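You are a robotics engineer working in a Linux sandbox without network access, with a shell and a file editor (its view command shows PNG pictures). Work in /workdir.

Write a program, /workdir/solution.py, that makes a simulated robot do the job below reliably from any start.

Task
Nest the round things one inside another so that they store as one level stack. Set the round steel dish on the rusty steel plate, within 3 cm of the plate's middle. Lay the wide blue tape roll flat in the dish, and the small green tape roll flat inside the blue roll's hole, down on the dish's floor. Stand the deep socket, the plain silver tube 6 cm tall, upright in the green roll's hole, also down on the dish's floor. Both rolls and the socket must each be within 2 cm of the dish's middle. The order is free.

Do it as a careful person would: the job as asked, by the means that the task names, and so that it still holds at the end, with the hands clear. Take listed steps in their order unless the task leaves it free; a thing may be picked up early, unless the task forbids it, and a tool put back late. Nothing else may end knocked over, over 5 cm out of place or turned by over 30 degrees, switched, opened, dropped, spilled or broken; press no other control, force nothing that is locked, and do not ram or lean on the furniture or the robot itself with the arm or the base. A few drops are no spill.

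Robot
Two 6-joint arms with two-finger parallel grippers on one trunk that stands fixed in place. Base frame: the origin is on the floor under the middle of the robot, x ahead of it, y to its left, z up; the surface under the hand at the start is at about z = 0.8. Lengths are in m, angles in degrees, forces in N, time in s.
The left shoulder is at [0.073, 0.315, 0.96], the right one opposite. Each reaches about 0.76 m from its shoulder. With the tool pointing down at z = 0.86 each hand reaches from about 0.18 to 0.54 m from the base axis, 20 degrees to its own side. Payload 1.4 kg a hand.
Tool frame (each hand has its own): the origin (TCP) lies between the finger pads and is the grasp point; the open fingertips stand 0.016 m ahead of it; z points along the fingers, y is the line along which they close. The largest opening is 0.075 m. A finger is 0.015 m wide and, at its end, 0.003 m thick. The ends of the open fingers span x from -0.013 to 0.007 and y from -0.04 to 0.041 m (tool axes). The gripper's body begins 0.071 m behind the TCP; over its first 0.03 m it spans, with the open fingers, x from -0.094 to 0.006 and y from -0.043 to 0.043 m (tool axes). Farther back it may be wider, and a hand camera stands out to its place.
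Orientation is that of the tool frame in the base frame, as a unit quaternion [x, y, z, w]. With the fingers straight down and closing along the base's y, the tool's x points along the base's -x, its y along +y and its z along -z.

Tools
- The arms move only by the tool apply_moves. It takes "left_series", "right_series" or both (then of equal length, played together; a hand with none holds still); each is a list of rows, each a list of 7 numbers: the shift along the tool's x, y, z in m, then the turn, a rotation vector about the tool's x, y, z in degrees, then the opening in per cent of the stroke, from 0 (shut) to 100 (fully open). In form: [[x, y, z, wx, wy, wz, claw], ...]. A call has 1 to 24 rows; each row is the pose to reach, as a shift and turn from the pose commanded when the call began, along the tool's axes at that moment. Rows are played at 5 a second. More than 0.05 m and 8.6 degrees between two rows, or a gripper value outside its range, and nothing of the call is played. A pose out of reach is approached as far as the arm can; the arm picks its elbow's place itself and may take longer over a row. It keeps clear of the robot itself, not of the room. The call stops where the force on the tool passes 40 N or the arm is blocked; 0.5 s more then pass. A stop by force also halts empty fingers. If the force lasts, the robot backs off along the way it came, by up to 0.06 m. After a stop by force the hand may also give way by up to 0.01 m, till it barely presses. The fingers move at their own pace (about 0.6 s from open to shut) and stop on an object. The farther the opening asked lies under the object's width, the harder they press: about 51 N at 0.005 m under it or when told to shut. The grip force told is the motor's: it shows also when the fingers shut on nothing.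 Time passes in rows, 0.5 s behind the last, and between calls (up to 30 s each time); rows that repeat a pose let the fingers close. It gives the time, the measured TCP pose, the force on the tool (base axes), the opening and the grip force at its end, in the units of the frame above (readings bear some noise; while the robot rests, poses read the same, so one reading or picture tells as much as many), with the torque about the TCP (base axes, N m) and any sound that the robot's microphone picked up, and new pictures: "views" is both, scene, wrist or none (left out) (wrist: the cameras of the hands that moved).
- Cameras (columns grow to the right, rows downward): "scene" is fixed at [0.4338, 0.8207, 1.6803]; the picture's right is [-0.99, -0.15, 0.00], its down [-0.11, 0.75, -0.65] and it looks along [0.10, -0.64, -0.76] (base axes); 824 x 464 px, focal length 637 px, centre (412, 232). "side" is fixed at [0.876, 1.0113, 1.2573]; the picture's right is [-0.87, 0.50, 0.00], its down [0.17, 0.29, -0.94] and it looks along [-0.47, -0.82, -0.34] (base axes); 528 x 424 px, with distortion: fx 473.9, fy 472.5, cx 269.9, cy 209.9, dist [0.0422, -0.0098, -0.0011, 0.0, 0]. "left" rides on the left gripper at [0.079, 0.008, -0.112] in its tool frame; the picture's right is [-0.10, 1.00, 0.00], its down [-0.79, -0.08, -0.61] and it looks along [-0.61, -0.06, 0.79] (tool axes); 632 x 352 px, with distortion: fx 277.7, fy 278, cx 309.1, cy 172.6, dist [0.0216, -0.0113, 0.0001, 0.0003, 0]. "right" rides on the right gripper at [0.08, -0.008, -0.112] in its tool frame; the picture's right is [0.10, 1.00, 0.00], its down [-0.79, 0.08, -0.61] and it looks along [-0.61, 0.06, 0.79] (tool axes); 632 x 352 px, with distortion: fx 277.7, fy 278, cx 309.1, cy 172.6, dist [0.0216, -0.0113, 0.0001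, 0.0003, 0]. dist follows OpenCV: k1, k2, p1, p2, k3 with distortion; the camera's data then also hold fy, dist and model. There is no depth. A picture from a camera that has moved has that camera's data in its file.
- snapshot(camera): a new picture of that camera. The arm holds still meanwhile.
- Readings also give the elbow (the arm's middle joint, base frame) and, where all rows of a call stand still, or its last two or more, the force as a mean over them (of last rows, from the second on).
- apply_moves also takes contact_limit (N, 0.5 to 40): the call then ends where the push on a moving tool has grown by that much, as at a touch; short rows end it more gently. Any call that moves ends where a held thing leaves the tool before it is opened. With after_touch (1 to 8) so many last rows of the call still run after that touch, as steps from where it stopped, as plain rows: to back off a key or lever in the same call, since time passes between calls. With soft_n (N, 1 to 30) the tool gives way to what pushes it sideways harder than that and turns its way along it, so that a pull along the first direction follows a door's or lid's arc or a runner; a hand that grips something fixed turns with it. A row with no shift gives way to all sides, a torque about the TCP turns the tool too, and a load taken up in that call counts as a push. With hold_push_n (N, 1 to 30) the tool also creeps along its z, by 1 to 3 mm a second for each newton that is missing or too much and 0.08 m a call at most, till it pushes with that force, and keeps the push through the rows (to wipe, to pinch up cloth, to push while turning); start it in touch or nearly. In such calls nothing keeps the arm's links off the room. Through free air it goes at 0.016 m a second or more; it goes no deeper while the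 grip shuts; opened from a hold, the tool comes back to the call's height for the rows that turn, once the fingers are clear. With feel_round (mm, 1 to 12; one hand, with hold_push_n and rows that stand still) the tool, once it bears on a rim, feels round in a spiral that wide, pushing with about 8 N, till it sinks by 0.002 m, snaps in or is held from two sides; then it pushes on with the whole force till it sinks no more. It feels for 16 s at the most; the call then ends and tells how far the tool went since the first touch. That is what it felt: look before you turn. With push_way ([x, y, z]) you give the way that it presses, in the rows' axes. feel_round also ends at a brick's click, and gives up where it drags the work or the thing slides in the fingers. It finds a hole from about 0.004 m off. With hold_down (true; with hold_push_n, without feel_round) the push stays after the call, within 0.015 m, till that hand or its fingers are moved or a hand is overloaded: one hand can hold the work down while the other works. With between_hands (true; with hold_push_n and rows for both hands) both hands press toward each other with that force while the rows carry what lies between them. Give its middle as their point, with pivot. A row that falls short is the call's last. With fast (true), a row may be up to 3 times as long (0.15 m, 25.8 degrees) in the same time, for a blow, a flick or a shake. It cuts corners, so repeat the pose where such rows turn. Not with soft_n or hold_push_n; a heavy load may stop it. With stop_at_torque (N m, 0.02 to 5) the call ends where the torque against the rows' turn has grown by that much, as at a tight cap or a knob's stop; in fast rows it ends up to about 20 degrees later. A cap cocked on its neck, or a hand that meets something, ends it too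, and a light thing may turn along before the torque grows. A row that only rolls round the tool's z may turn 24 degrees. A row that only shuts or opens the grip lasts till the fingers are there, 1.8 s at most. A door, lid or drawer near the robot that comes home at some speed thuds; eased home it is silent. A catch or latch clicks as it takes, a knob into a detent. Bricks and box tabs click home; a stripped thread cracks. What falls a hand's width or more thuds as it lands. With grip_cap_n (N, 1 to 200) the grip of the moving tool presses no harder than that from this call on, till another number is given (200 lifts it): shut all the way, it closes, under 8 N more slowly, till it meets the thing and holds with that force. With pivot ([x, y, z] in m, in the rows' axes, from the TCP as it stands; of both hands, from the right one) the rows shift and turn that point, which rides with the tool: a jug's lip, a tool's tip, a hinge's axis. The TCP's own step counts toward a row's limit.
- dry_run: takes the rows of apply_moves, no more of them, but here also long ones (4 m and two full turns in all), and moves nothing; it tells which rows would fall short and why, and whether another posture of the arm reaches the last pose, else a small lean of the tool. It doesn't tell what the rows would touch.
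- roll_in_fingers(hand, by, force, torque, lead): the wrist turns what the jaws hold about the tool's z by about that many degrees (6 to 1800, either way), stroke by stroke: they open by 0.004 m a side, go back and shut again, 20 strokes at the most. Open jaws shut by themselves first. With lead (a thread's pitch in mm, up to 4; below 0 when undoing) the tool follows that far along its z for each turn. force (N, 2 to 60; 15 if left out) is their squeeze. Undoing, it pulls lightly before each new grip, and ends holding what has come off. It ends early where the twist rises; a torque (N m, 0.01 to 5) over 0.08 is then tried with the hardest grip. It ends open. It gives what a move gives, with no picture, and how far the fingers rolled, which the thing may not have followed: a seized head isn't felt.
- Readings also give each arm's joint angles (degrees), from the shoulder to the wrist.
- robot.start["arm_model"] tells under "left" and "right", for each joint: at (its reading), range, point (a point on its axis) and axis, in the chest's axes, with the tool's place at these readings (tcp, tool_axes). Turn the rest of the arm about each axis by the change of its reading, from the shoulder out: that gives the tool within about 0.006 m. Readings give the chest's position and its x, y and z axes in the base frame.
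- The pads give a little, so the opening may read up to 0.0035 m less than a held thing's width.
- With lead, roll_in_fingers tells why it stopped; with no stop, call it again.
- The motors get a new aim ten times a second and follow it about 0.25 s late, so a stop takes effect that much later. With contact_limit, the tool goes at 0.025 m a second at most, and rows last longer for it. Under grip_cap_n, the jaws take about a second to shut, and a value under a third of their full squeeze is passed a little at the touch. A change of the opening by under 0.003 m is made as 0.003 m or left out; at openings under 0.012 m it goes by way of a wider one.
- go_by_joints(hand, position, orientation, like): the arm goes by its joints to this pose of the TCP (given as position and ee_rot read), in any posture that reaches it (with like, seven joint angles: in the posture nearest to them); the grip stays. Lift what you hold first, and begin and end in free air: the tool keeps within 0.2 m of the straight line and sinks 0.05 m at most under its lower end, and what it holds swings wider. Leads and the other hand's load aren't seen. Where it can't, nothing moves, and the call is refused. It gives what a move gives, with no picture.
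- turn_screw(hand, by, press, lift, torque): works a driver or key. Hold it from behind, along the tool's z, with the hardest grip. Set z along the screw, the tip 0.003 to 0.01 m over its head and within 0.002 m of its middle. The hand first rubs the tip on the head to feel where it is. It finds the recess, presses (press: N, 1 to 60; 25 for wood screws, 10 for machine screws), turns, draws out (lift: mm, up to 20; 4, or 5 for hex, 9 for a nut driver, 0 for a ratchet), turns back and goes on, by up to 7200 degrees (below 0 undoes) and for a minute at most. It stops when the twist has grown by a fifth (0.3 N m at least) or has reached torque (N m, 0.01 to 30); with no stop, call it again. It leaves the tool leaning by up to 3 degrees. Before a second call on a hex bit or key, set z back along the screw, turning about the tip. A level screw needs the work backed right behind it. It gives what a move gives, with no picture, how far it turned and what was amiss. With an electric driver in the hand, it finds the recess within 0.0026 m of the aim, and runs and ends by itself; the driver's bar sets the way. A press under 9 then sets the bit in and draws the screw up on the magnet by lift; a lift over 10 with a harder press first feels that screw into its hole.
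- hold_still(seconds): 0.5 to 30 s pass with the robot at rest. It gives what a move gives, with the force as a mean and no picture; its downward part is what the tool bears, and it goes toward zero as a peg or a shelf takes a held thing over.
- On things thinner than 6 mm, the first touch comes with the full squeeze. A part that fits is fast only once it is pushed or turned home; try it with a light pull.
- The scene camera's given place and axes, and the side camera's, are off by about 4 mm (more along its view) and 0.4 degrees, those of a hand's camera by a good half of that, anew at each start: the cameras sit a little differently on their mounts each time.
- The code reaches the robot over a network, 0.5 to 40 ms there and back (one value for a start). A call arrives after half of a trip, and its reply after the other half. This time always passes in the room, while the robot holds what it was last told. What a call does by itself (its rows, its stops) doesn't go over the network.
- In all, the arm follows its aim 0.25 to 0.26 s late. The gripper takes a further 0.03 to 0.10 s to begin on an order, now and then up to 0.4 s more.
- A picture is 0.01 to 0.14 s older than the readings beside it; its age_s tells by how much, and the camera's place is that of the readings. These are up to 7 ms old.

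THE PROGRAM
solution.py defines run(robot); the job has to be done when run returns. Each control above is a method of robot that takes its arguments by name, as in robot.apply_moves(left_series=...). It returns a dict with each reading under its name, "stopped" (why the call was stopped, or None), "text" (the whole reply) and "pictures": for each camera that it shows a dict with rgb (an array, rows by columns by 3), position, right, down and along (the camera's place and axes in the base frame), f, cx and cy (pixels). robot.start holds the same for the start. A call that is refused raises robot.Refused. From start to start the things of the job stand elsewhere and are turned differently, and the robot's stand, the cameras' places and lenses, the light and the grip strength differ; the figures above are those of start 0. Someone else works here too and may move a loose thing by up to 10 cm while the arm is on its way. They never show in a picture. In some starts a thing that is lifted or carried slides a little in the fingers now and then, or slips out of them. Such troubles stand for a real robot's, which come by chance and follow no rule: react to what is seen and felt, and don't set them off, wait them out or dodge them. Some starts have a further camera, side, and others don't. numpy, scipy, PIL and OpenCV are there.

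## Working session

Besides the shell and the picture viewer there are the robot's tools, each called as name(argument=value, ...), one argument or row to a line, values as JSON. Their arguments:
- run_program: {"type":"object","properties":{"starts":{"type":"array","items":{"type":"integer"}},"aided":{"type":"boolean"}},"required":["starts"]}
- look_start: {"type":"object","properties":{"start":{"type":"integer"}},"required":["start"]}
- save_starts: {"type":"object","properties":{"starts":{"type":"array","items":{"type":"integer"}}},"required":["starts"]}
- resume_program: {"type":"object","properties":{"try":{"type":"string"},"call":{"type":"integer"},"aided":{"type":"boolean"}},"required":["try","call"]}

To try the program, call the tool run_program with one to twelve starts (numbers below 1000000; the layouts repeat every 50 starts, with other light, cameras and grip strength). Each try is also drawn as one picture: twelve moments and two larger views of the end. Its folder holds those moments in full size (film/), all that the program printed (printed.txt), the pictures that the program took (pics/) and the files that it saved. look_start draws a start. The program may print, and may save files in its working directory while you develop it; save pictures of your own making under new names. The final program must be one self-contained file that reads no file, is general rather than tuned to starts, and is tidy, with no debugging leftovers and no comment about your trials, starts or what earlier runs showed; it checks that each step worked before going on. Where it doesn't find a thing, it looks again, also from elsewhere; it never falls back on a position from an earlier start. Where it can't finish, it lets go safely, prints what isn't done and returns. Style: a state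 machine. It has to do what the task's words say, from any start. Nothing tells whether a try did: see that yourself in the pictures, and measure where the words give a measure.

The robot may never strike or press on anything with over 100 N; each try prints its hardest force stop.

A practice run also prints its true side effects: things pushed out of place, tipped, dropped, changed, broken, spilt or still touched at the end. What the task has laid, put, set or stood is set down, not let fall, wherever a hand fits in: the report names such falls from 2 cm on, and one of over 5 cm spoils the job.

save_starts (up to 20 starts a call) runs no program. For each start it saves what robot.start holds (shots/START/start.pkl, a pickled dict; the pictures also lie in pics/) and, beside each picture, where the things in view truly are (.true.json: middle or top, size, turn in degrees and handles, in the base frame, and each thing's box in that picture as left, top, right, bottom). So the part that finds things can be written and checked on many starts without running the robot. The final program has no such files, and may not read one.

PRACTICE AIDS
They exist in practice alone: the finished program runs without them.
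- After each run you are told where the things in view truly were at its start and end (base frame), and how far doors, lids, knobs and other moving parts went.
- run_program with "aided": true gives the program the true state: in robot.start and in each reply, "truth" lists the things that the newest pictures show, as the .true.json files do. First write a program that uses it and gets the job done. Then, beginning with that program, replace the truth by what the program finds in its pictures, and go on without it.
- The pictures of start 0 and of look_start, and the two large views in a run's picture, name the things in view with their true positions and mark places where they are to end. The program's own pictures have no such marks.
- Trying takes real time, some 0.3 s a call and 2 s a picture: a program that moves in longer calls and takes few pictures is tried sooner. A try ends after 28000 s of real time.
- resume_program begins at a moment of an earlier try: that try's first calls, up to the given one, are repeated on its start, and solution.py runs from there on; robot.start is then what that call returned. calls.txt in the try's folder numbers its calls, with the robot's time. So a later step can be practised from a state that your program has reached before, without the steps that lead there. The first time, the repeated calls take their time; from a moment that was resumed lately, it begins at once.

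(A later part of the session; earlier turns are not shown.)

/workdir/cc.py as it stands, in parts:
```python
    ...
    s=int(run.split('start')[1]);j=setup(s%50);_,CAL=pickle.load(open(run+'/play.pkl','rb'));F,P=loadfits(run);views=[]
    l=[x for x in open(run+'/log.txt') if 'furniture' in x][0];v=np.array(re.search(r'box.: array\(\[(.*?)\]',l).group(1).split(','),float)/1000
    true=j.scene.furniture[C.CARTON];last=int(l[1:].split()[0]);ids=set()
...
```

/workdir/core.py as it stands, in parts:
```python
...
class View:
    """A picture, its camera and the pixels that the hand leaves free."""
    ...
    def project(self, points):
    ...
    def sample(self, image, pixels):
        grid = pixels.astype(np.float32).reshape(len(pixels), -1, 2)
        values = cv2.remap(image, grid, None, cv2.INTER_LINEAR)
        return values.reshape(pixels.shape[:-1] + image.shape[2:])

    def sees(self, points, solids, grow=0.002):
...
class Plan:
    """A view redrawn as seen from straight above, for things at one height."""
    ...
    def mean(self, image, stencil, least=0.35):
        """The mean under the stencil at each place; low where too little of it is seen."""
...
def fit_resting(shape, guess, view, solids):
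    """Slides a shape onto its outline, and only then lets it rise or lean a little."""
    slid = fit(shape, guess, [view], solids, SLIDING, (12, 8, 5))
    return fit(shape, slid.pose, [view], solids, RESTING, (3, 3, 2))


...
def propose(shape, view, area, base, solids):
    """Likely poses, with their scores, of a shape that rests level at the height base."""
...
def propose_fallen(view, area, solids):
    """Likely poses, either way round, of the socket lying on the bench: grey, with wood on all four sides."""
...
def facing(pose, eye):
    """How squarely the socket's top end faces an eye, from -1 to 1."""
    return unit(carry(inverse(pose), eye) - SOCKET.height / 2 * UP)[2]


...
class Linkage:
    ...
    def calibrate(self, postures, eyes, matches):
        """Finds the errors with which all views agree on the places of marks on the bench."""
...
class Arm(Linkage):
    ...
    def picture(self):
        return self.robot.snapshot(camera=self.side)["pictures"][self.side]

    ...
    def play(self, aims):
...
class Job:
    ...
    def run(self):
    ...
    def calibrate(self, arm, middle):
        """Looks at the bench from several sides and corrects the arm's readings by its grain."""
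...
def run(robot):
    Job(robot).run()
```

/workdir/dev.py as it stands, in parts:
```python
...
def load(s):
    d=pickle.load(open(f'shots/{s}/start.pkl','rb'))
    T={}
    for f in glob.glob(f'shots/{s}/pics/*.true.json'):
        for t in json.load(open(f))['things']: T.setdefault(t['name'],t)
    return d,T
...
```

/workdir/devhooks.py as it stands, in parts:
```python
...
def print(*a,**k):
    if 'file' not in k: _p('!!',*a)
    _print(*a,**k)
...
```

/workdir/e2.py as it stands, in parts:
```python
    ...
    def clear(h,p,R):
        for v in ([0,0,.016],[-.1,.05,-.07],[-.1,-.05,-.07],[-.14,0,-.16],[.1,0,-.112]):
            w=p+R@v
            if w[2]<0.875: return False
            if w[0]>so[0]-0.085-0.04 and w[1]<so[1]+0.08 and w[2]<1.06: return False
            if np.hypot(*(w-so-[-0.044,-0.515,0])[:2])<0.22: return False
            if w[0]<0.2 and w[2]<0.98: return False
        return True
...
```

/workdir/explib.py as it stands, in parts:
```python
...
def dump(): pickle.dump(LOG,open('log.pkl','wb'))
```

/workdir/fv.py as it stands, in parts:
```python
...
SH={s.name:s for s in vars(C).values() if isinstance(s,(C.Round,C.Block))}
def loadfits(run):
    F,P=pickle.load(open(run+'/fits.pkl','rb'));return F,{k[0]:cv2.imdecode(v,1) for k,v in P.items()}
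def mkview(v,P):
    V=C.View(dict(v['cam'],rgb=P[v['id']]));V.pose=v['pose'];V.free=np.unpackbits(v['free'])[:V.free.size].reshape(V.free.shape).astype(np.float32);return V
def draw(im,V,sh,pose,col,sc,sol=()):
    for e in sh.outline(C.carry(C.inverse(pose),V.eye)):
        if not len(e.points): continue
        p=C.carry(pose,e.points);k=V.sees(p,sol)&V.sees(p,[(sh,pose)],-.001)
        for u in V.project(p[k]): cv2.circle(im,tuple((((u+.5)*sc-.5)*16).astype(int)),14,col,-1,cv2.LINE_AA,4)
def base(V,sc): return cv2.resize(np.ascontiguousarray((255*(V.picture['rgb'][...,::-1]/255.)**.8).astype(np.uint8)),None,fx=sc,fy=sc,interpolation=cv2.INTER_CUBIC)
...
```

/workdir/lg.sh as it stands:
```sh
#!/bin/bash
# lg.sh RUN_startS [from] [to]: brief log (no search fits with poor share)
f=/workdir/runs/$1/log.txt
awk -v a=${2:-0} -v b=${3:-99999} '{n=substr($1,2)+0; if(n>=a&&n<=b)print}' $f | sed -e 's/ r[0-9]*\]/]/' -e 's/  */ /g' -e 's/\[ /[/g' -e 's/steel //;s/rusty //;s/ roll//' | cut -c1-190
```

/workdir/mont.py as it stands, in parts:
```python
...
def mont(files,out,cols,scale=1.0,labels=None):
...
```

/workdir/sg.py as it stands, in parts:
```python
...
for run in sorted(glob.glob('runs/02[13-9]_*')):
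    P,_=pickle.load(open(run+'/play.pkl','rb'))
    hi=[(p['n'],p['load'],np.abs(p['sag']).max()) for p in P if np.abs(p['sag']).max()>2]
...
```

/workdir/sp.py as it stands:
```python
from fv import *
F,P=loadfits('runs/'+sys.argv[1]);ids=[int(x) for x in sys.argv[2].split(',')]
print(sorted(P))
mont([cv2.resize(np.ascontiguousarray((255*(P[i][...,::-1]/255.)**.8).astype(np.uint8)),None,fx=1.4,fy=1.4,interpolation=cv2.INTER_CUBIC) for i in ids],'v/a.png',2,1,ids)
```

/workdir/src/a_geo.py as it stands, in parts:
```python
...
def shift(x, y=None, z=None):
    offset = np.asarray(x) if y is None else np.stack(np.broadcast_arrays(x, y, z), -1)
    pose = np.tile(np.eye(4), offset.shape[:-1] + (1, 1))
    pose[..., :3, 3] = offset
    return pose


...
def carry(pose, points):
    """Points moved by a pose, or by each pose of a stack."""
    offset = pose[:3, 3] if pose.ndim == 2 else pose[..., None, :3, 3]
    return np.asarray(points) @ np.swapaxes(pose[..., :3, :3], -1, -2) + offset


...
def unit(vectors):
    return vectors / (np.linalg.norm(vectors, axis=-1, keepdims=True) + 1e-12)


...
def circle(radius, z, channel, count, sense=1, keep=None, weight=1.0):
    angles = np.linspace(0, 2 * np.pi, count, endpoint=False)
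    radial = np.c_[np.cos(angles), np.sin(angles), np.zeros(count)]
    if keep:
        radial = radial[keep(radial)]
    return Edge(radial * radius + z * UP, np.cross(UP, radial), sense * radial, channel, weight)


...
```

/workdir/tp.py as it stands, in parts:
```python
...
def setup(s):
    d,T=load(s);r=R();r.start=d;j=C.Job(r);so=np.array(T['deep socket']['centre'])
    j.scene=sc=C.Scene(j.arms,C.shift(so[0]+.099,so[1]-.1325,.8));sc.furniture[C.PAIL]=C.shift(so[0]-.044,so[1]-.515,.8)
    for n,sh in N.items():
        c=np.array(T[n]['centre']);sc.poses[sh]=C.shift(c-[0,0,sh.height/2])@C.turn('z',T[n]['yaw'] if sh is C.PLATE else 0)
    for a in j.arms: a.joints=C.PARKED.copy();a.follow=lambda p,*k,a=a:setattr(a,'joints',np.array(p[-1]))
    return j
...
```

```bash
cd /workdir; ./lg.sh 023_start72 192 243 | grep -v "fit dish\|seat\|fit plate" | cut -c1-160; python3 sp.py 023_start72 230,232,234,236,267,269 | cut -c1-10
```

```text
[192 t354] grip 0.0 width 0.0227
[193 t357] STOP stopped in row 8 (left hand): the held thing left the tool; the commanded pose is now the measured one
[193 t357] !! grasp: the left arm stopped: stopped in row 8 (left hand): the held thing left the tool; the commanded pose is now the measured one
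[193 t357] == RECOVER socket
[194 t358] grip 0.0 width 0.0
[195 t359] grip 0.04 width 0.04
[196 t360] == CHECK socket
[197 t364] travel left [302.7 93. 934.8] tilt 0 dq [-0. 0.1 -0.1 0.2 -0.3 0.3]
[198 t364] nested ['dish', 'green', 'blue roll']
[198 t364] == CHOOSE socket
[198 t364] == PLAN socket
[199 t368] travel left [510.2 254.4 926.6] tilt 10 dq [-0.1 0.1 -0.3 0.1 -0.1 0.1]
[200 t368] fit socket [200] at [531.3 245.4 800.1] slope 0.1 share 0.11 shown 0.94 moved [0.6 -3.8 0.1] TRUE err [25.4 31.4 18.1] 90
[201 t371] travel left [483.5 245. 879.2] tilt 1 dq [-0.1 0. 0.5 0.4 -0. 0.1]
[203 t377] travel left [457.3 279.2 887. ] tilt 30 dq [0.1 0.2 -0.2 0.2 0.5 0.2]
[204 t377] plan left cost 8.0 tilt 110 spot [422.7 371.2] q [0.5 36.2 98.3 35.5 71.3 100. ]
[204 t377] == GRASP socket
[207 t395] travel left [501.4 203.6 868.3] tilt 20 dq [-0. 0.1 -0.3 -0. 0. -0.4]
[209 t397] settled [504.7 200.4 847.9] err [0.5 -0.1 0.7 -0. -0.2 0.1]
[210 t399] settled [504.7 200.4 823.1] err [-1.2 -0.2 0.6 -0. -0.1 0.1]
[211 t400] grip 0.0 width 0.0231
[212 t403] settled [504.7 200.4 868.1] err [-4. 0.1 -3.3 0.1 0.8 0.1]
[213 t403] hand socket [213] at [490.3 239.6 852.8] slope 90.0 share 0.80 shown 0.72 moved [-3.2 -0.7 -1.6] TRUE err [-1.6 -3.8 0.8] 91
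[213 t403] wide socket [213] at [490.8 241.1 851.1] slope 87.4 share 0.72 shown 0.73 moved [-2.7 0.8 2.7] TRUE err [-1.2 -2.3 -2.3] 91
[213 t403] == PLACE socket
[215 t410] travel left [394.4 344.5 868.7] tilt 21 dq [-0.1 0. 0.1 -0.4 0.3 -0.1]
[215 t410] settled [394.1 342.6 869.7] err [0.2 1.9 -1.1 0.4 -0.1 0. ]
[216 t410] hand socket [216] at [423.4 372.4 856.4] slope 89.3 share 0.62 shown 0.71 moved [0.4 -0.8 -0.2] TRUE err [-2. 1.3 -0.9] 92
[216 t410] wide socket [216] at [423.5 372.5 856.3] slope 88.2 share 0.65 shown 0.76 moved [0.5 -0.7 5.6] TRUE err [-2.4 2. -1.6] 92
[217 t412] settled [394. 343.2 855.2] err [0.2 0.2 -1.1 0.3 -0. -0.3]
[218 t412] hand socket [218] at [422.6 372.1 841.3] slope 89.4 share 0.54 shown 0.73 moved [-0.4 0.8 -0.2] TRUE err [-2.6 1.9 -1. ] 91
[218 t412] wide socket [218] at [423.4 372.4 840.6] slope 87.6 share 0.64 shown 0.77 moved [0.3 1.1 5.1] TRUE err [-2. 2.4 -2.7] 91
[221 t417] settled [394.2 342.4 832.7] err [0.9 -0.6 0.4 0. 0. -0.1]
[223 t419] hand socket [223] at [423.5 371.3 810.2] slope 88.9 share 0.57 shown 0.76 moved [0.1 -0.7 0.9] TRUE err [-2.1 2.4 -3.4] 90
[223 t419] wide socket [223] at [422.3 371.8 803.1] slope 88.8 share 0.65 shown 0.78 moved [-1.1 -0.2 -0.3] TRUE err [-2.4 2. -10.5] 90
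[225 t422] grip 0.04 width 0.0399
[226 t425] settled [389.4 348.4 868.4] err [0.6 0.1 -0.4 -0.2 -0.1 0.2]
[226 t425] == CHECK socket
[227 t430] travel left [305.7 93.5 934.8] tilt 0 dq [-0.2 0.3 -0.2 -0.1 0.1 -0.3]
[228 t430] nested ['dish', 'green', 'blue roll']
[228 t430] == CHOOSE socket
[228 t430] == PLAN socket
[229 t434] travel left [370.7 326.4 874. ] tilt 1 dq [0.4 -0.5 -0.3 0.2 0.4 -0.1]
[231 t438] travel left [361.8 323.5 909. ] tilt 10 dq [-0.2 0.1 0.1 0.1 0.1 0. ]
[232 t438] plan left cost 8.7 tilt 40 spot [376.5 400. ] q [10. 3.6 152. -16.2 129.7 41.4]
[232 t438] == GRASP socket
[233 t444] travel left [384. 332.6 861.9] tilt 50 dq [-0. -0.2 0.1 0.5 -0.3 0.4]
[234 t444] == CHOOSE socket
[234 t444] == PLAN socket
[235 t448] travel left [329.7 294.1 906.8] tilt 10 dq [0. 0.4 0.3 -0.2 0.2 -0.1]
[236 t448] plan left cost 7.3 tilt 58 spot [501.5 250. ] q [-20.1 52.8 76.2 73.2 74. 18.1]
[236 t448] == GRASP socket
[237 t454] travel left [398.8 354.8 869.8] tilt 32 dq [0.1 -0.6 0.2 -0.1 0.2 0.1]
[239 t457] settled [406.1 361.9 847.5] err [1.1 0.1 -0.7 -0.1 0.3 -0. ]
[241 t460] settled [407.7 360.3 823. ] err [0.6 0.5 -0.6 -0.1 -0. 0.1]
[242 t461] grip 0.0 width 0.0239
[6, 7, 10,
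```

View /workdir/v/a.png

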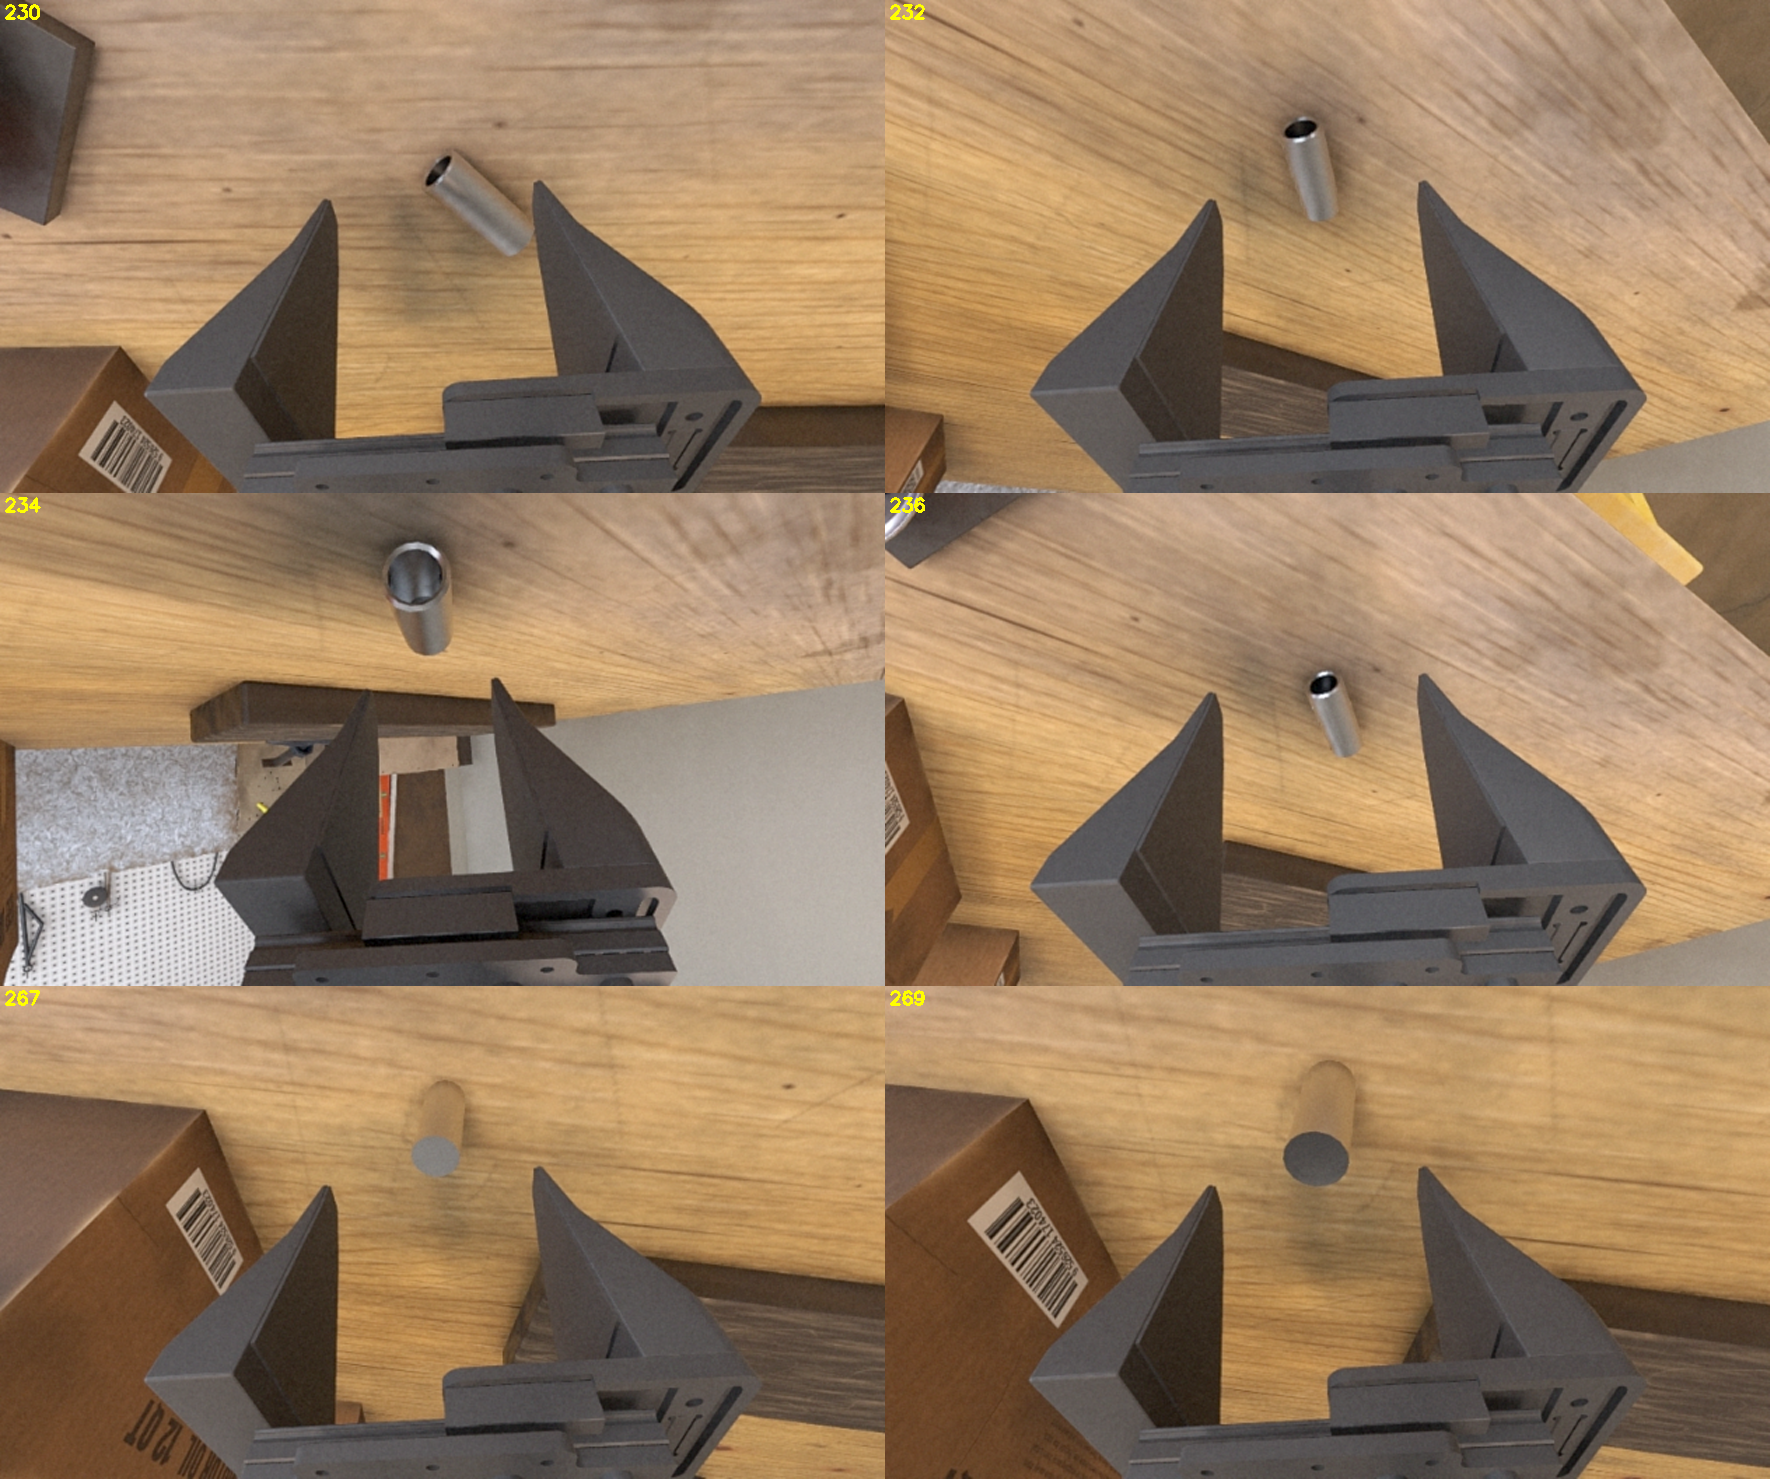

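```bash
cd /workdir; cat > rv.py <<'E'
"""corrected hand views of a run, by redoing its calibration offline"""
from tp import *
from fv import loadfits
def replay(run):
    s=int(run.split('start')[1]);j=setup(s%50);_,CAL=pickle.load(open(run+'/play.pkl','rb'));F,P=loadfits(run)
    last=int([x for x in open(run+'/log.txt') if 'furniture' in x][0][1:].split()[0]);ids=set()
    for arm in j.arms[::-1]:
        cal=[c for c in CAL if c[0]==arm.side and 7<c[1]<=last and not (c[1] in ids or ids.add(c[1]))]
        def visit(postures,count):
            for c in cal:
                arm.joints,arm.width=c[2],c[3];yield arm.view(dict(c[4],rgb=P[c[1]]),c[2])
        j.visit=visit;j.take_up=lambda a:None;j.calibrate(arm,0)
    def view(i):
        c=[c for c in CAL if c[1]==i][0];arm=j.arms[c[0]=='right'];arm.width=c[3];return arm.view(dict(c[4],rgb=P[i]),c[2]),c[5]
    return j,view,CAL
E
cat > bo.py <<'E'
from rv import *
from fv import base,draw
j,view,CAL=replay('runs/023_start72');ims=[]
for i in (200,202,204,230,232,234,236,238,267,269,281,283,285):
    try: V,T=view(i)
    except IndexError: continue
    c=np.array(T['socket']['centre']);area=np.c_[c[:2]-.13,c[:2]+.13];im=base(V,2.5)
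    for p in C.propose_fallen(V,area,[]):
        away,toward=sorted([p,p@C.END_OVER_END],key=lambda e:C.facing(e,V.eye))
        end=C.carry(toward,np.vstack([C.circle(r,.06,'',12).points for r in (.003,.006,.009)]));wood=C.circle(.05,.8,'',48).points+end.mean(0)*[1,1,0]
        e,w=(V.sample(V.rgb,V.project(q)).sum(-1) for q in (end,wood))
        print(i,(C.carry(p,[0,0,.03])-c)*1000,'head %.0f'%np.degrees(np.arctan2(toward[1,2],toward[0,2])),'facing %.2f'%C.facing(toward,V.eye),'ratio %.2f'%(np.percentile(e,15)/np.median(w)),T['socket']['tilt'],T['socket']['yaw'])
        draw(im,V,C.SOCKET,toward,(0,255,0),2.5)
    u=(V.project(c)*2.5).astype(int);ims.append(cv2.copyMakeBorder(im,200,200,200,200,0)[u[1]+50:u[1]+350,u[0]+50:u[0]+350])
mont(ims,'v/a.png',4,1,list(range(len(ims))))
E
python3 bo.py
```

```text
200 [-4. -2.  0.] head 95 facing 0.24 ratio 0.80 90 7.0
202 [-4.  0.  0.] head 90 facing 0.24 ratio 0.76 90 7.0
204 [-6.  0.  0.] head 95 facing 0.75 ratio 0.56 90 7.0
230 [-4.  2.  0.] head -135 facing 0.46 ratio 0.20 90 -44.0
232 [-4. -4.  0.] head -135 facing 0.58 ratio 0.24 90 -44.0
234 [-32. -28.   0.] head -135 facing 0.89 ratio nan 90 -44.0
236 [-8. -6.  0.] head -135 facing 0.67 ratio 0.55 90 -44.0
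238 [-2.  2.  0.] head -135 facing 0.05 ratio 0.72 90 -44.0
267 [ 28.  -2. -17.] head -160 facing 0.51 ratio 0.86 179 -176.0
269 [ 28.  -2. -17.] head 160 facing 0.56 ratio 0.79 179 -176.0
281 [-2. -2.  0.] head 75 facing 0.08 ratio 0.73 90 168.0
283 [-4.  2.  0.] head -105 facing 0.23 ratio 0.70 90 168.0
285 [-8. -2.  0.] head -105 facing 0.64 ratio 0.86 90 168.0/workdir/bo.py:12: RuntimeWarning: invalid value encountered in scalar divide
  print(i,(C.carry(p,[0,0,.03])-c)*1000,'head %.0f'%np.degrees(np.arctan2(toward[1,2],toward[0,2])),'facing %.2f'%C.facing(toward,V.eye),'ratio %.2f'%(np.percentile(e,15)/np.median(w)),T['socket']['tilt'],T['socket']['yaw'])
```

View /workdir/v/a.png

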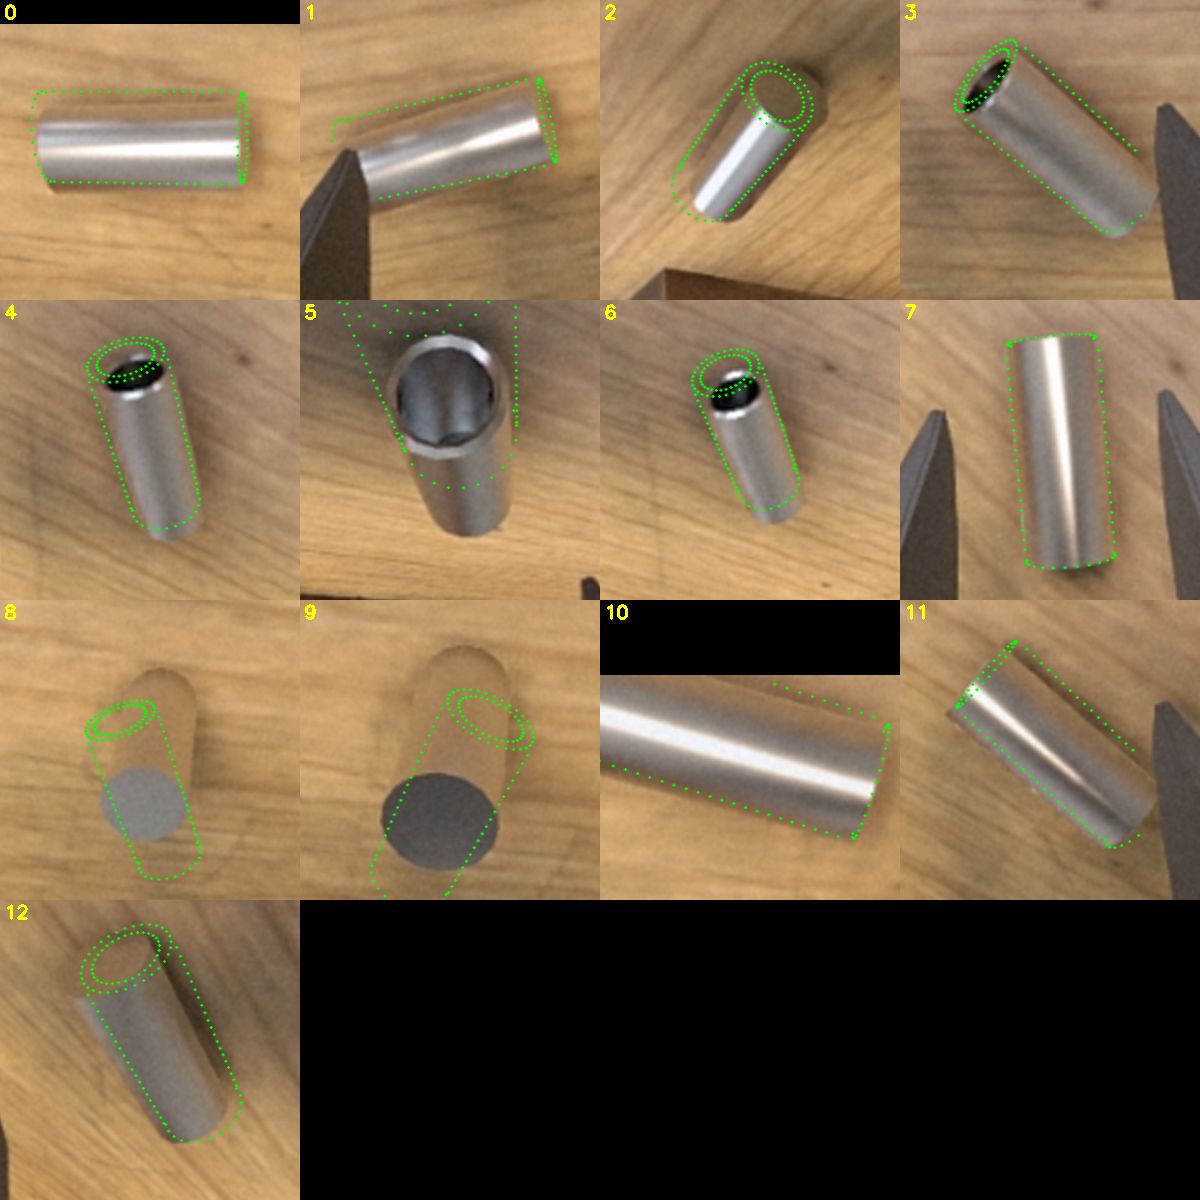

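```bash
cd /workdir; cat > bo2.py <<'E'
from rv import *
out=[]
for run in sorted(glob.glob('runs/0*')):
    try: _,CAL=pickle.load(open(run+'/play.pkl','rb'))
    except Exception: continue
    ids=[c[1] for c in CAL if len(c)>5 and 'socket' in c[5] and c[5]['socket']['centre'][2]<.835 and c[5]['socket']['centre'][2]>.8]
    ly=[c[1] for c in CAL if len(c)>5 and 'socket' in c[5] and 80<c[5]['socket']['tilt']<100 and c[5]['socket']['centre'][2]<.815]
    if not ly and run<'runs/021': continue
    try: j,view,CAL=replay(run)
    except Exception as e: print(run,'no',repr(e)[:60]);continue
    n=0
    for i in sorted(set(ids)):
        V,T=view(i);c=np.array(T['socket']['centre'])
        if V.sees(c[None],[])[0] and np.linalg.norm(V.eye-c)<.42:
            out.append(dict(run=run,id=i,pose=V.pose,free=np.packbits(V.free>0),cam={k:x for k,x in V.picture.items() if k!='rgb'},rgb=V.picture['rgb'],T=T['socket']));n+=1
    print(run,len(set(ly)),n,end='; ',flush=True)
pickle.dump(out,open('fallen.pkl','wb'))
E
timeout 570 python3 bo2.py
```

```text
runs/015_start13 9 9; runs/015_start30 9 9; runs/015_start31 9 9; runs/015_start59 9 7; runs/015_start60 9 8; runs/016_start69 88 18; runs/017_start81 5 12; runs/019_start60 5 11; runs/021_start118 0 3; runs/021_start121 0 3; runs/021_start79 0 3; runs/021_start82 0 3; runs/021_start83 0 3; runs/021_start84 0 3; runs/021_start85 0 3; runs/021_start86 0 4; runs/021_start87 0 3; runs/021_start89 0 4; runs/023_start0 0 3; runs/023_start107 0 3; runs/023_start130 0 3; runs/023_start131 0 3; runs/023_start152 0 3; runs/023_start153 0 3; runs/023_start166 0 3; runs/023_start174 0 5; runs/023_start25 0 3; runs/023_start5 0 3; runs/023_start72 17 29; runs/023_start9 0 4; 
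```

```bash
cd /workdir; cat > bo3.py <<'E'
from rv import *
from fv import base,draw
D=pickle.load(open('fallen.pkl','rb'));ims=[];labs=[];sc={'up':[],'ly':[],'inv':[]}
peaks=C.Plan.peaks;got=[]
def pk(s,score,least,count=2):
    for v,i in peaks(s,score,least,count): got.append(v);yield v,i
C.Plan.peaks=pk
for d in D:
    V=C.View(dict(d['cam'],rgb=d['rgb']));V.pose=d['pose'];V.free=np.unpackbits(d['free'])[:V.free.size].reshape(V.free.shape).astype(np.float32)
    c=np.array(d['T']['centre']);t=d['T']['tilt'];got.clear();ps=C.propose_fallen(V,np.c_[c[:2]-.1,c[:2]+.1],[])
    kind='up' if t<30 else 'inv' if t>150 else 'ly'
    for p,v in list(zip(ps,got))[:1]:
        err=np.linalg.norm((C.carry(p,[0,0,.03])-c)[:2])
        if err>.06: continue
        sc[kind].append((round(v,2),round(err*1000),round(float(np.degrees(np.arccos(C.unit(V.eye-c)[2]))))))
        away,toward=sorted([p,p@C.END_OVER_END],key=lambda e:C.facing(e,V.eye))
        if kind!='ly' or C.facing(toward,V.eye)<.4 or err>.02: continue
        disc=np.vstack([C.circle(r,.06,'',12).points for r in (.002,.005,.007)])
        ends=C.carry(toward@C.shift(0,0,np.arange(.004,-.017,-.002)),disc);wood=C.circle(.05,.8,'',48).points+ends.mean((0,1))*[1,1,0]
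        e,w=(V.sample(V.rgb,V.project(q)).sum(-1) for q in (ends,wood))
        r=np.percentile(e,30,axis=1).min()/np.median(w);r0=np.percentile(e[2],15)/np.median(w)
        im=base(V,2);u=(V.project(c)*2).astype(int);ims.append((r,cv2.copyMakeBorder(im,200,200,200,200,0)[u[1]+110:u[1]+290,u[0]+110:u[0]+290],'%.2f %.2f f%.2f'%(r,r0,C.facing(toward,V.eye))))
ims.sort(key=lambda e:e[0])
mont([e[1] for e in ims],'v/a.png',7,1,[e[2] for e in ims])
for k,v in sc.items(): print(k,len(v),sorted(v))
print(sum(d['T']['tilt']<30 for d in D))
E
python3 bo3.py
```

```text
up 27 [(0.28, 25, 29), (0.28, 28, 31), (0.28, 34, 37), (0.29, 21, 28), (0.29, 26, 31), (0.29, 29, 36), (0.29, 32, 36), (0.29, 34, 37), (0.3, 27, 31), (0.3, 39, 53), (0.3, 49, 45), (0.31, 34, 37), (0.31, 35, 37), (0.33, 30, 35), (0.33, 34, 37), (0.33, 35, 37), (0.33, 36, 39), (0.33, 36, 43), (0.33, 40, 44), (0.33, 42, 44), (0.33, 46, 48), (0.34, 55, 48), (0.35, 30, 36), (0.35, 38, 40), (0.38, 35, 41), (0.42, 34, 43), (0.49, 37, 44)]
ly 75 [(0.3, 9, 38), (0.3, 13, 38), (0.31, 10, 38), (0.32, 4, 37), (0.32, 7, 38), (0.34, 6, 21), (0.34, 9, 38), (0.35, 9, 38), (0.36, 43, 69), (0.38, 3, 34), (0.38, 4, 27), (0.39, 4, 16), (0.39, 10, 17), (0.4, 4, 34), (0.41, 3, 26), (0.45, 2, 13), (0.45, 2, 37), (0.47, 22, 45), (0.48, 2, 32), (0.5, 0, 38), (0.5, 6, 47), (0.51, 7, 47), (0.51, 22, 45), (0.52, 3, 31), (0.52, 4, 27), (0.52, 22, 45), (0.52, 22, 45), (0.53, 4, 35), (0.53, 4, 36), (0.53, 8, 21), (0.53, 10, 45), (0.53, 22, 45), (0.54, 4, 43), (0.54, 21, 45), (0.55, 3, 27), (0.55, 4, 47), (0.56, 3, 30), (0.56, 6, 31), (0.57, 3, 31), (0.57, 3, 35), (0.57, 6, 27), (0.58, 2, 4), (0.58, 2, 34), (0.58, 6, 26), (0.59, 2, 36), (0.59, 4, 27), (0.59, 4, 37), (0.6, 2, 34), (0.61, 3, 9), (0.62, 4, 28), (0.62, 4, 31), (0.62, 6, 37), (0.63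, 2, 35), (0.63, 8, 54), (0.64, 4, 34), (0.65, 4, 25), (0.65, 6, 27), (0.65, 8, 44), (0.67, 3, 21), (0.67, 4, 25), (0.68, 4, 20), (0.68, 4, 27), (0.68, 4, 28), (0.69, 3, 20), (0.71, 3, 28), (0.71, 4, 15), (0.72, 4, 36), (0.72, 4, 47), (0.72, 6, 35), (0.75, 2, 5), (0.75, 6, 36), (0.77, 6, 49), (0.81, 4, 31), (0.82, 4, 26), (0.82, 6, 57)]
inv 3 [(0.3, 28, 31), (0.32, 28, 31), (0.35, 29, 31)]
97
```

View /workdir/v/a.png

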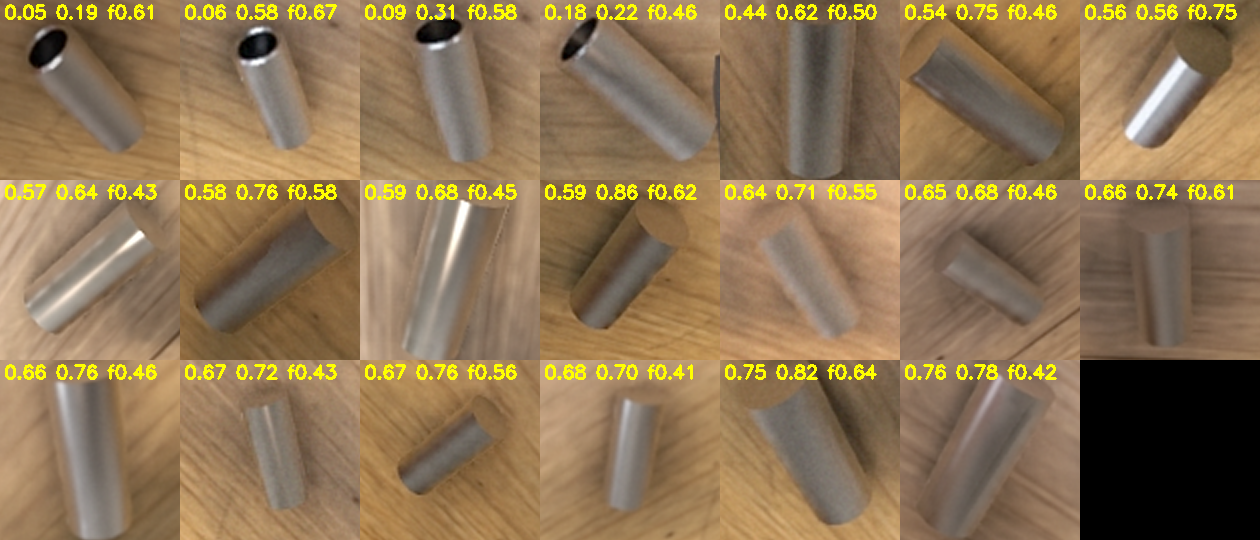

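```bash
cd /workdir; cat > bo4.py <<'E'
from rv import *
D=pickle.load(open('fallen.pkl','rb'));sc={'up':[],'ly':[],'inv':[]}
peaks=C.Plan.peaks;got=[]
def pk(s,score,least,count=2):
    for v,i in peaks(s,score,least,count): got.append(v);yield v,i
C.Plan.peaks=pk
for d in D:
    V=C.View(dict(d['cam'],rgb=d['rgb']));V.pose=d['pose'];V.free=np.unpackbits(d['free'])[:V.free.size].reshape(V.free.shape).astype(np.float32)
    c=np.array(d['T']['centre']);t=d['T']['tilt'];area=np.c_[c[:2]-.1,c[:2]+.1];got.clear();ps=C.propose_fallen(V,area,[]);ly=got[0] if ps else 0
    kind='up' if t<30 else 'inv' if t>150 else 'ly';best=(0,0,0)
    for score,g in C.propose(C.SOCKET,V,area,.8,[]):
        f=C.fit_resting(C.SOCKET,g,V,[])
        if f.shown>.5: best=max(best,(round(100*f.share),round(100*score),round(100*f.shown)))
    sc[kind].append((*best[:2],round(100*ly),d['run'][5:8]+d['run'][14:]+':%d'%d['id']))
for k,v in sc.items(): 
    v=sorted(v,reverse=k=='ly');print(k,len(v),v[:32]);print([e[0] for e in v[32:]])
E
python3 bo4.py
```

```text
up 97 [(0, 0, 0, '01781:159'), (0, 0, 0, '01781:206'), (0, 0, 0, '01960:224'), (0, 0, 0, '021118:165'), (0, 0, 0, '021121:161'), (0, 0, 0, '02182:151'), (0, 0, 0, '02183:169'), (0, 0, 0, '02184:165'), (0, 0, 0, '02185:179'), (0, 0, 0, '02186:169'), (0, 0, 0, '02186:175'), (0, 0, 0, '02187:171'), (0, 0, 0, '0230:201'), (0, 0, 0, '023107:161'), (0, 0, 0, '023130:290'), (0, 0, 0, '023131:162'), (0, 0, 0, '023152:163'), (0, 0, 0, '023153:153'), (0, 0, 0, '023166:153'), (0, 0, 0, '023174:173'), (0, 0, 0, '023174:179'), (0, 0, 0, '02325:186'), (0, 0, 0, '0235:194'), (0, 0, 0, '02372:179'), (0, 0, 0, '02372:185'), (0, 0, 0, '02372:305'), (0, 0, 0, '02372:310'), (0, 0, 0, '0239:154'), (0, 0, 28, '01669:175'), (0, 0, 28, '01960:160'), (0, 0, 33, '02189:160'),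 (0, 0, 36, '02179:153')]
[74, 77, 78, 78, 79, 79, 79, 79, 79, 80, 80, 80, 80, 80, 80, 81, 81, 81, 81, 82, 82, 83, 83, 83, 83, 84, 84, 84, 84, 84, 85, 85, 85, 85, 85, 85, 85, 86, 86, 86, 86, 86, 86, 87, 87, 87, 87, 87, 87, 87, 88, 88, 88, 88, 88, 89, 89, 89, 89, 90, 90, 90, 91, 91, 93]
ly 78 [(39, 37, 54, '01531:73'), (37, 36, 40, '01560:69'), (34, 33, 30, '01669:503'), (34, 32, 75, '01513:73'), (33, 32, 59, '01530:74'), (29, 31, 35, '01669:221'), (28, 32, 31, '01669:390'), (27, 41, 39, '01530:82'), (27, 34, 65, '01513:75'), (27, 31, 30, '01669:286'), (26, 34, 77, '02372:198'), (25, 31, 50, '01530:78'), (23, 34, 45, '01560:67'), (20, 36, 58, '01530:66'), (19, 33, 39, '01560:73'), (19, 32, 0, '01530:64'), (18, 39, 55, '01530:68'), (17, 30, 38, '01560:63'), (16, 31, 57, '01560:60'), (15, 34, 71, '01513:78'), (15, 33, 52, '01530:71'), (13, 30, 32, '01560:65'), (0, 0, 82, '02372:204'), (0, 0, 82, '02372:200'), (0, 0, 81, '02372:202'), (0, 0, 75, '02372:287'), (0, 0, 72, '02372:283'), (0, 0, 72, '02372:279'), (0, 0, 72, '01513:66'), (0, 0, 71, '02372:208'), (0, 0, 69, '02372:281'), (0, 0, 68, '01669:206')]
[0, 0, 0, 0, 0, 0, 0, 0, 0, 0, 0, 0, 0, 0, 0, 0, 0, 0, 0, 0, 0, 0, 0, 0, 0, 0, 0, 0, 0, 0, 0, 0, 0, 0, 0, 0, 0, 0, 0, 0, 0, 0, 0, 0, 0, 0]
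inv 5 [(0, 0, 0, '02372:260'), (0, 0, 0, '02372:265'), (48, 102, 35, '02372:271'), (51, 107, 32, '02372:269'), (52, 99, 30, '02372:267')]
[]
```

```bash
cd /workdir; cat > bo5.py <<'E'
from fv import *
import core as C
D=pickle.load(open('close.pkl','rb'));o=[]
for s,d in list(D.items())[::2]:
    F,P=loadfits(d['run']);sol=[(SH[n],p) for n,p in d['poses'].items() if n!='socket']+[(C.CARTON,d['true'])]
    for v in d['views'][::2]:
        V=mkview(v,P);c=V.eye+V.pose[:3,2]*.25
        for score,g in C.propose(C.SOCKET,V,np.c_[c[:2]-.2,c[:2]+.2],.8,sol):
            f=C.fit_resting(C.SOCKET,g,V,sol)
            if f.shown>.5 and np.linalg.norm(V.eye-g[:3,3])<.4: o.append((round(100*f.share),round(100*score),s,v['id']))
print(len(o),sorted(o)[::-1][:15])
E
timeout 500 python3 bo5.py
```

```text
64 [(73, 47, 87, 34), (66, 49, 130, 17), (66, 44, 152, 35), (60, 46, 87, 16), (58, 30, 25, 36), (57, 40, 83, 34), (49, 40, 130, 31), (48, 40, 0, 26), (47, 43, 130, 17), (46, 41, 130, 31), (46, 31, 166, 12), (43, 55, 152, 31), (42, 38, 152, 35), (41, 33, 130, 35), (41, 32, 166, 12)]
```

```bash
cd /workdir; cat >> bo4.py <<'E'
print(sorted(e[1] for e in sc['up'] if e[0]))
E
python3 bo4.py | tail -1; cat > bo6.py <<'E'
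from fv import *
import core as C
D=pickle.load(open('close.pkl','rb'));ims=[]
for s,i in ((87,34),(130,17),(152,35),(87,16)):
    d=D[s];F,P=loadfits(d['run']);sol=[(SH[n],p) for n,p in d['poses'].items() if n!='socket']+[(C.CARTON,d['true'])]
    V=mkview([v for v in d['views'] if v['id']==i][0],P);c=V.eye+V.pose[:3,2]*.25;im=base(V,1)
    for score,g in C.propose(C.SOCKET,V,np.c_[c[:2]-.2,c[:2]+.2],.8,sol):
        f=C.fit_resting(C.SOCKET,g,V,sol)
        if f.share>.55: draw(im,V,C.SOCKET,f.pose,(0,255,0),1);print(f.pose[:3,3],d['true'][0,3]-.49)
    ims.append(im)
mont(ims,'v/a.png',2,1,[1,2,3,4])
E
python3 bo6.py
```

```text
[62, 67, 67, 69, 69, 71, 72, 73, 73, 75, 75, 75, 75, 79, 80, 80, 81, 82, 82, 82, 84, 84, 85, 85, 86, 87, 88, 88, 88, 89, 89, 90, 91, 91, 91, 91, 92, 93, 95, 95, 95, 96, 96, 97, 98, 98, 98, 99, 99, 101, 101, 102, 102, 104, 105, 105, 107, 108, 109, 109, 109, 113, 118, 121, 124]
[0.49899109 0.23136095 0.80012394] 0.28800000000000003
[0.47709728 0.06460394 0.79950562] 0.28800000000000003
[0.53739051 0.21612605 0.79995201] 0.28800000000000003
[0.4179695  0.09637423 0.80003629] 0.28800000000000003
```

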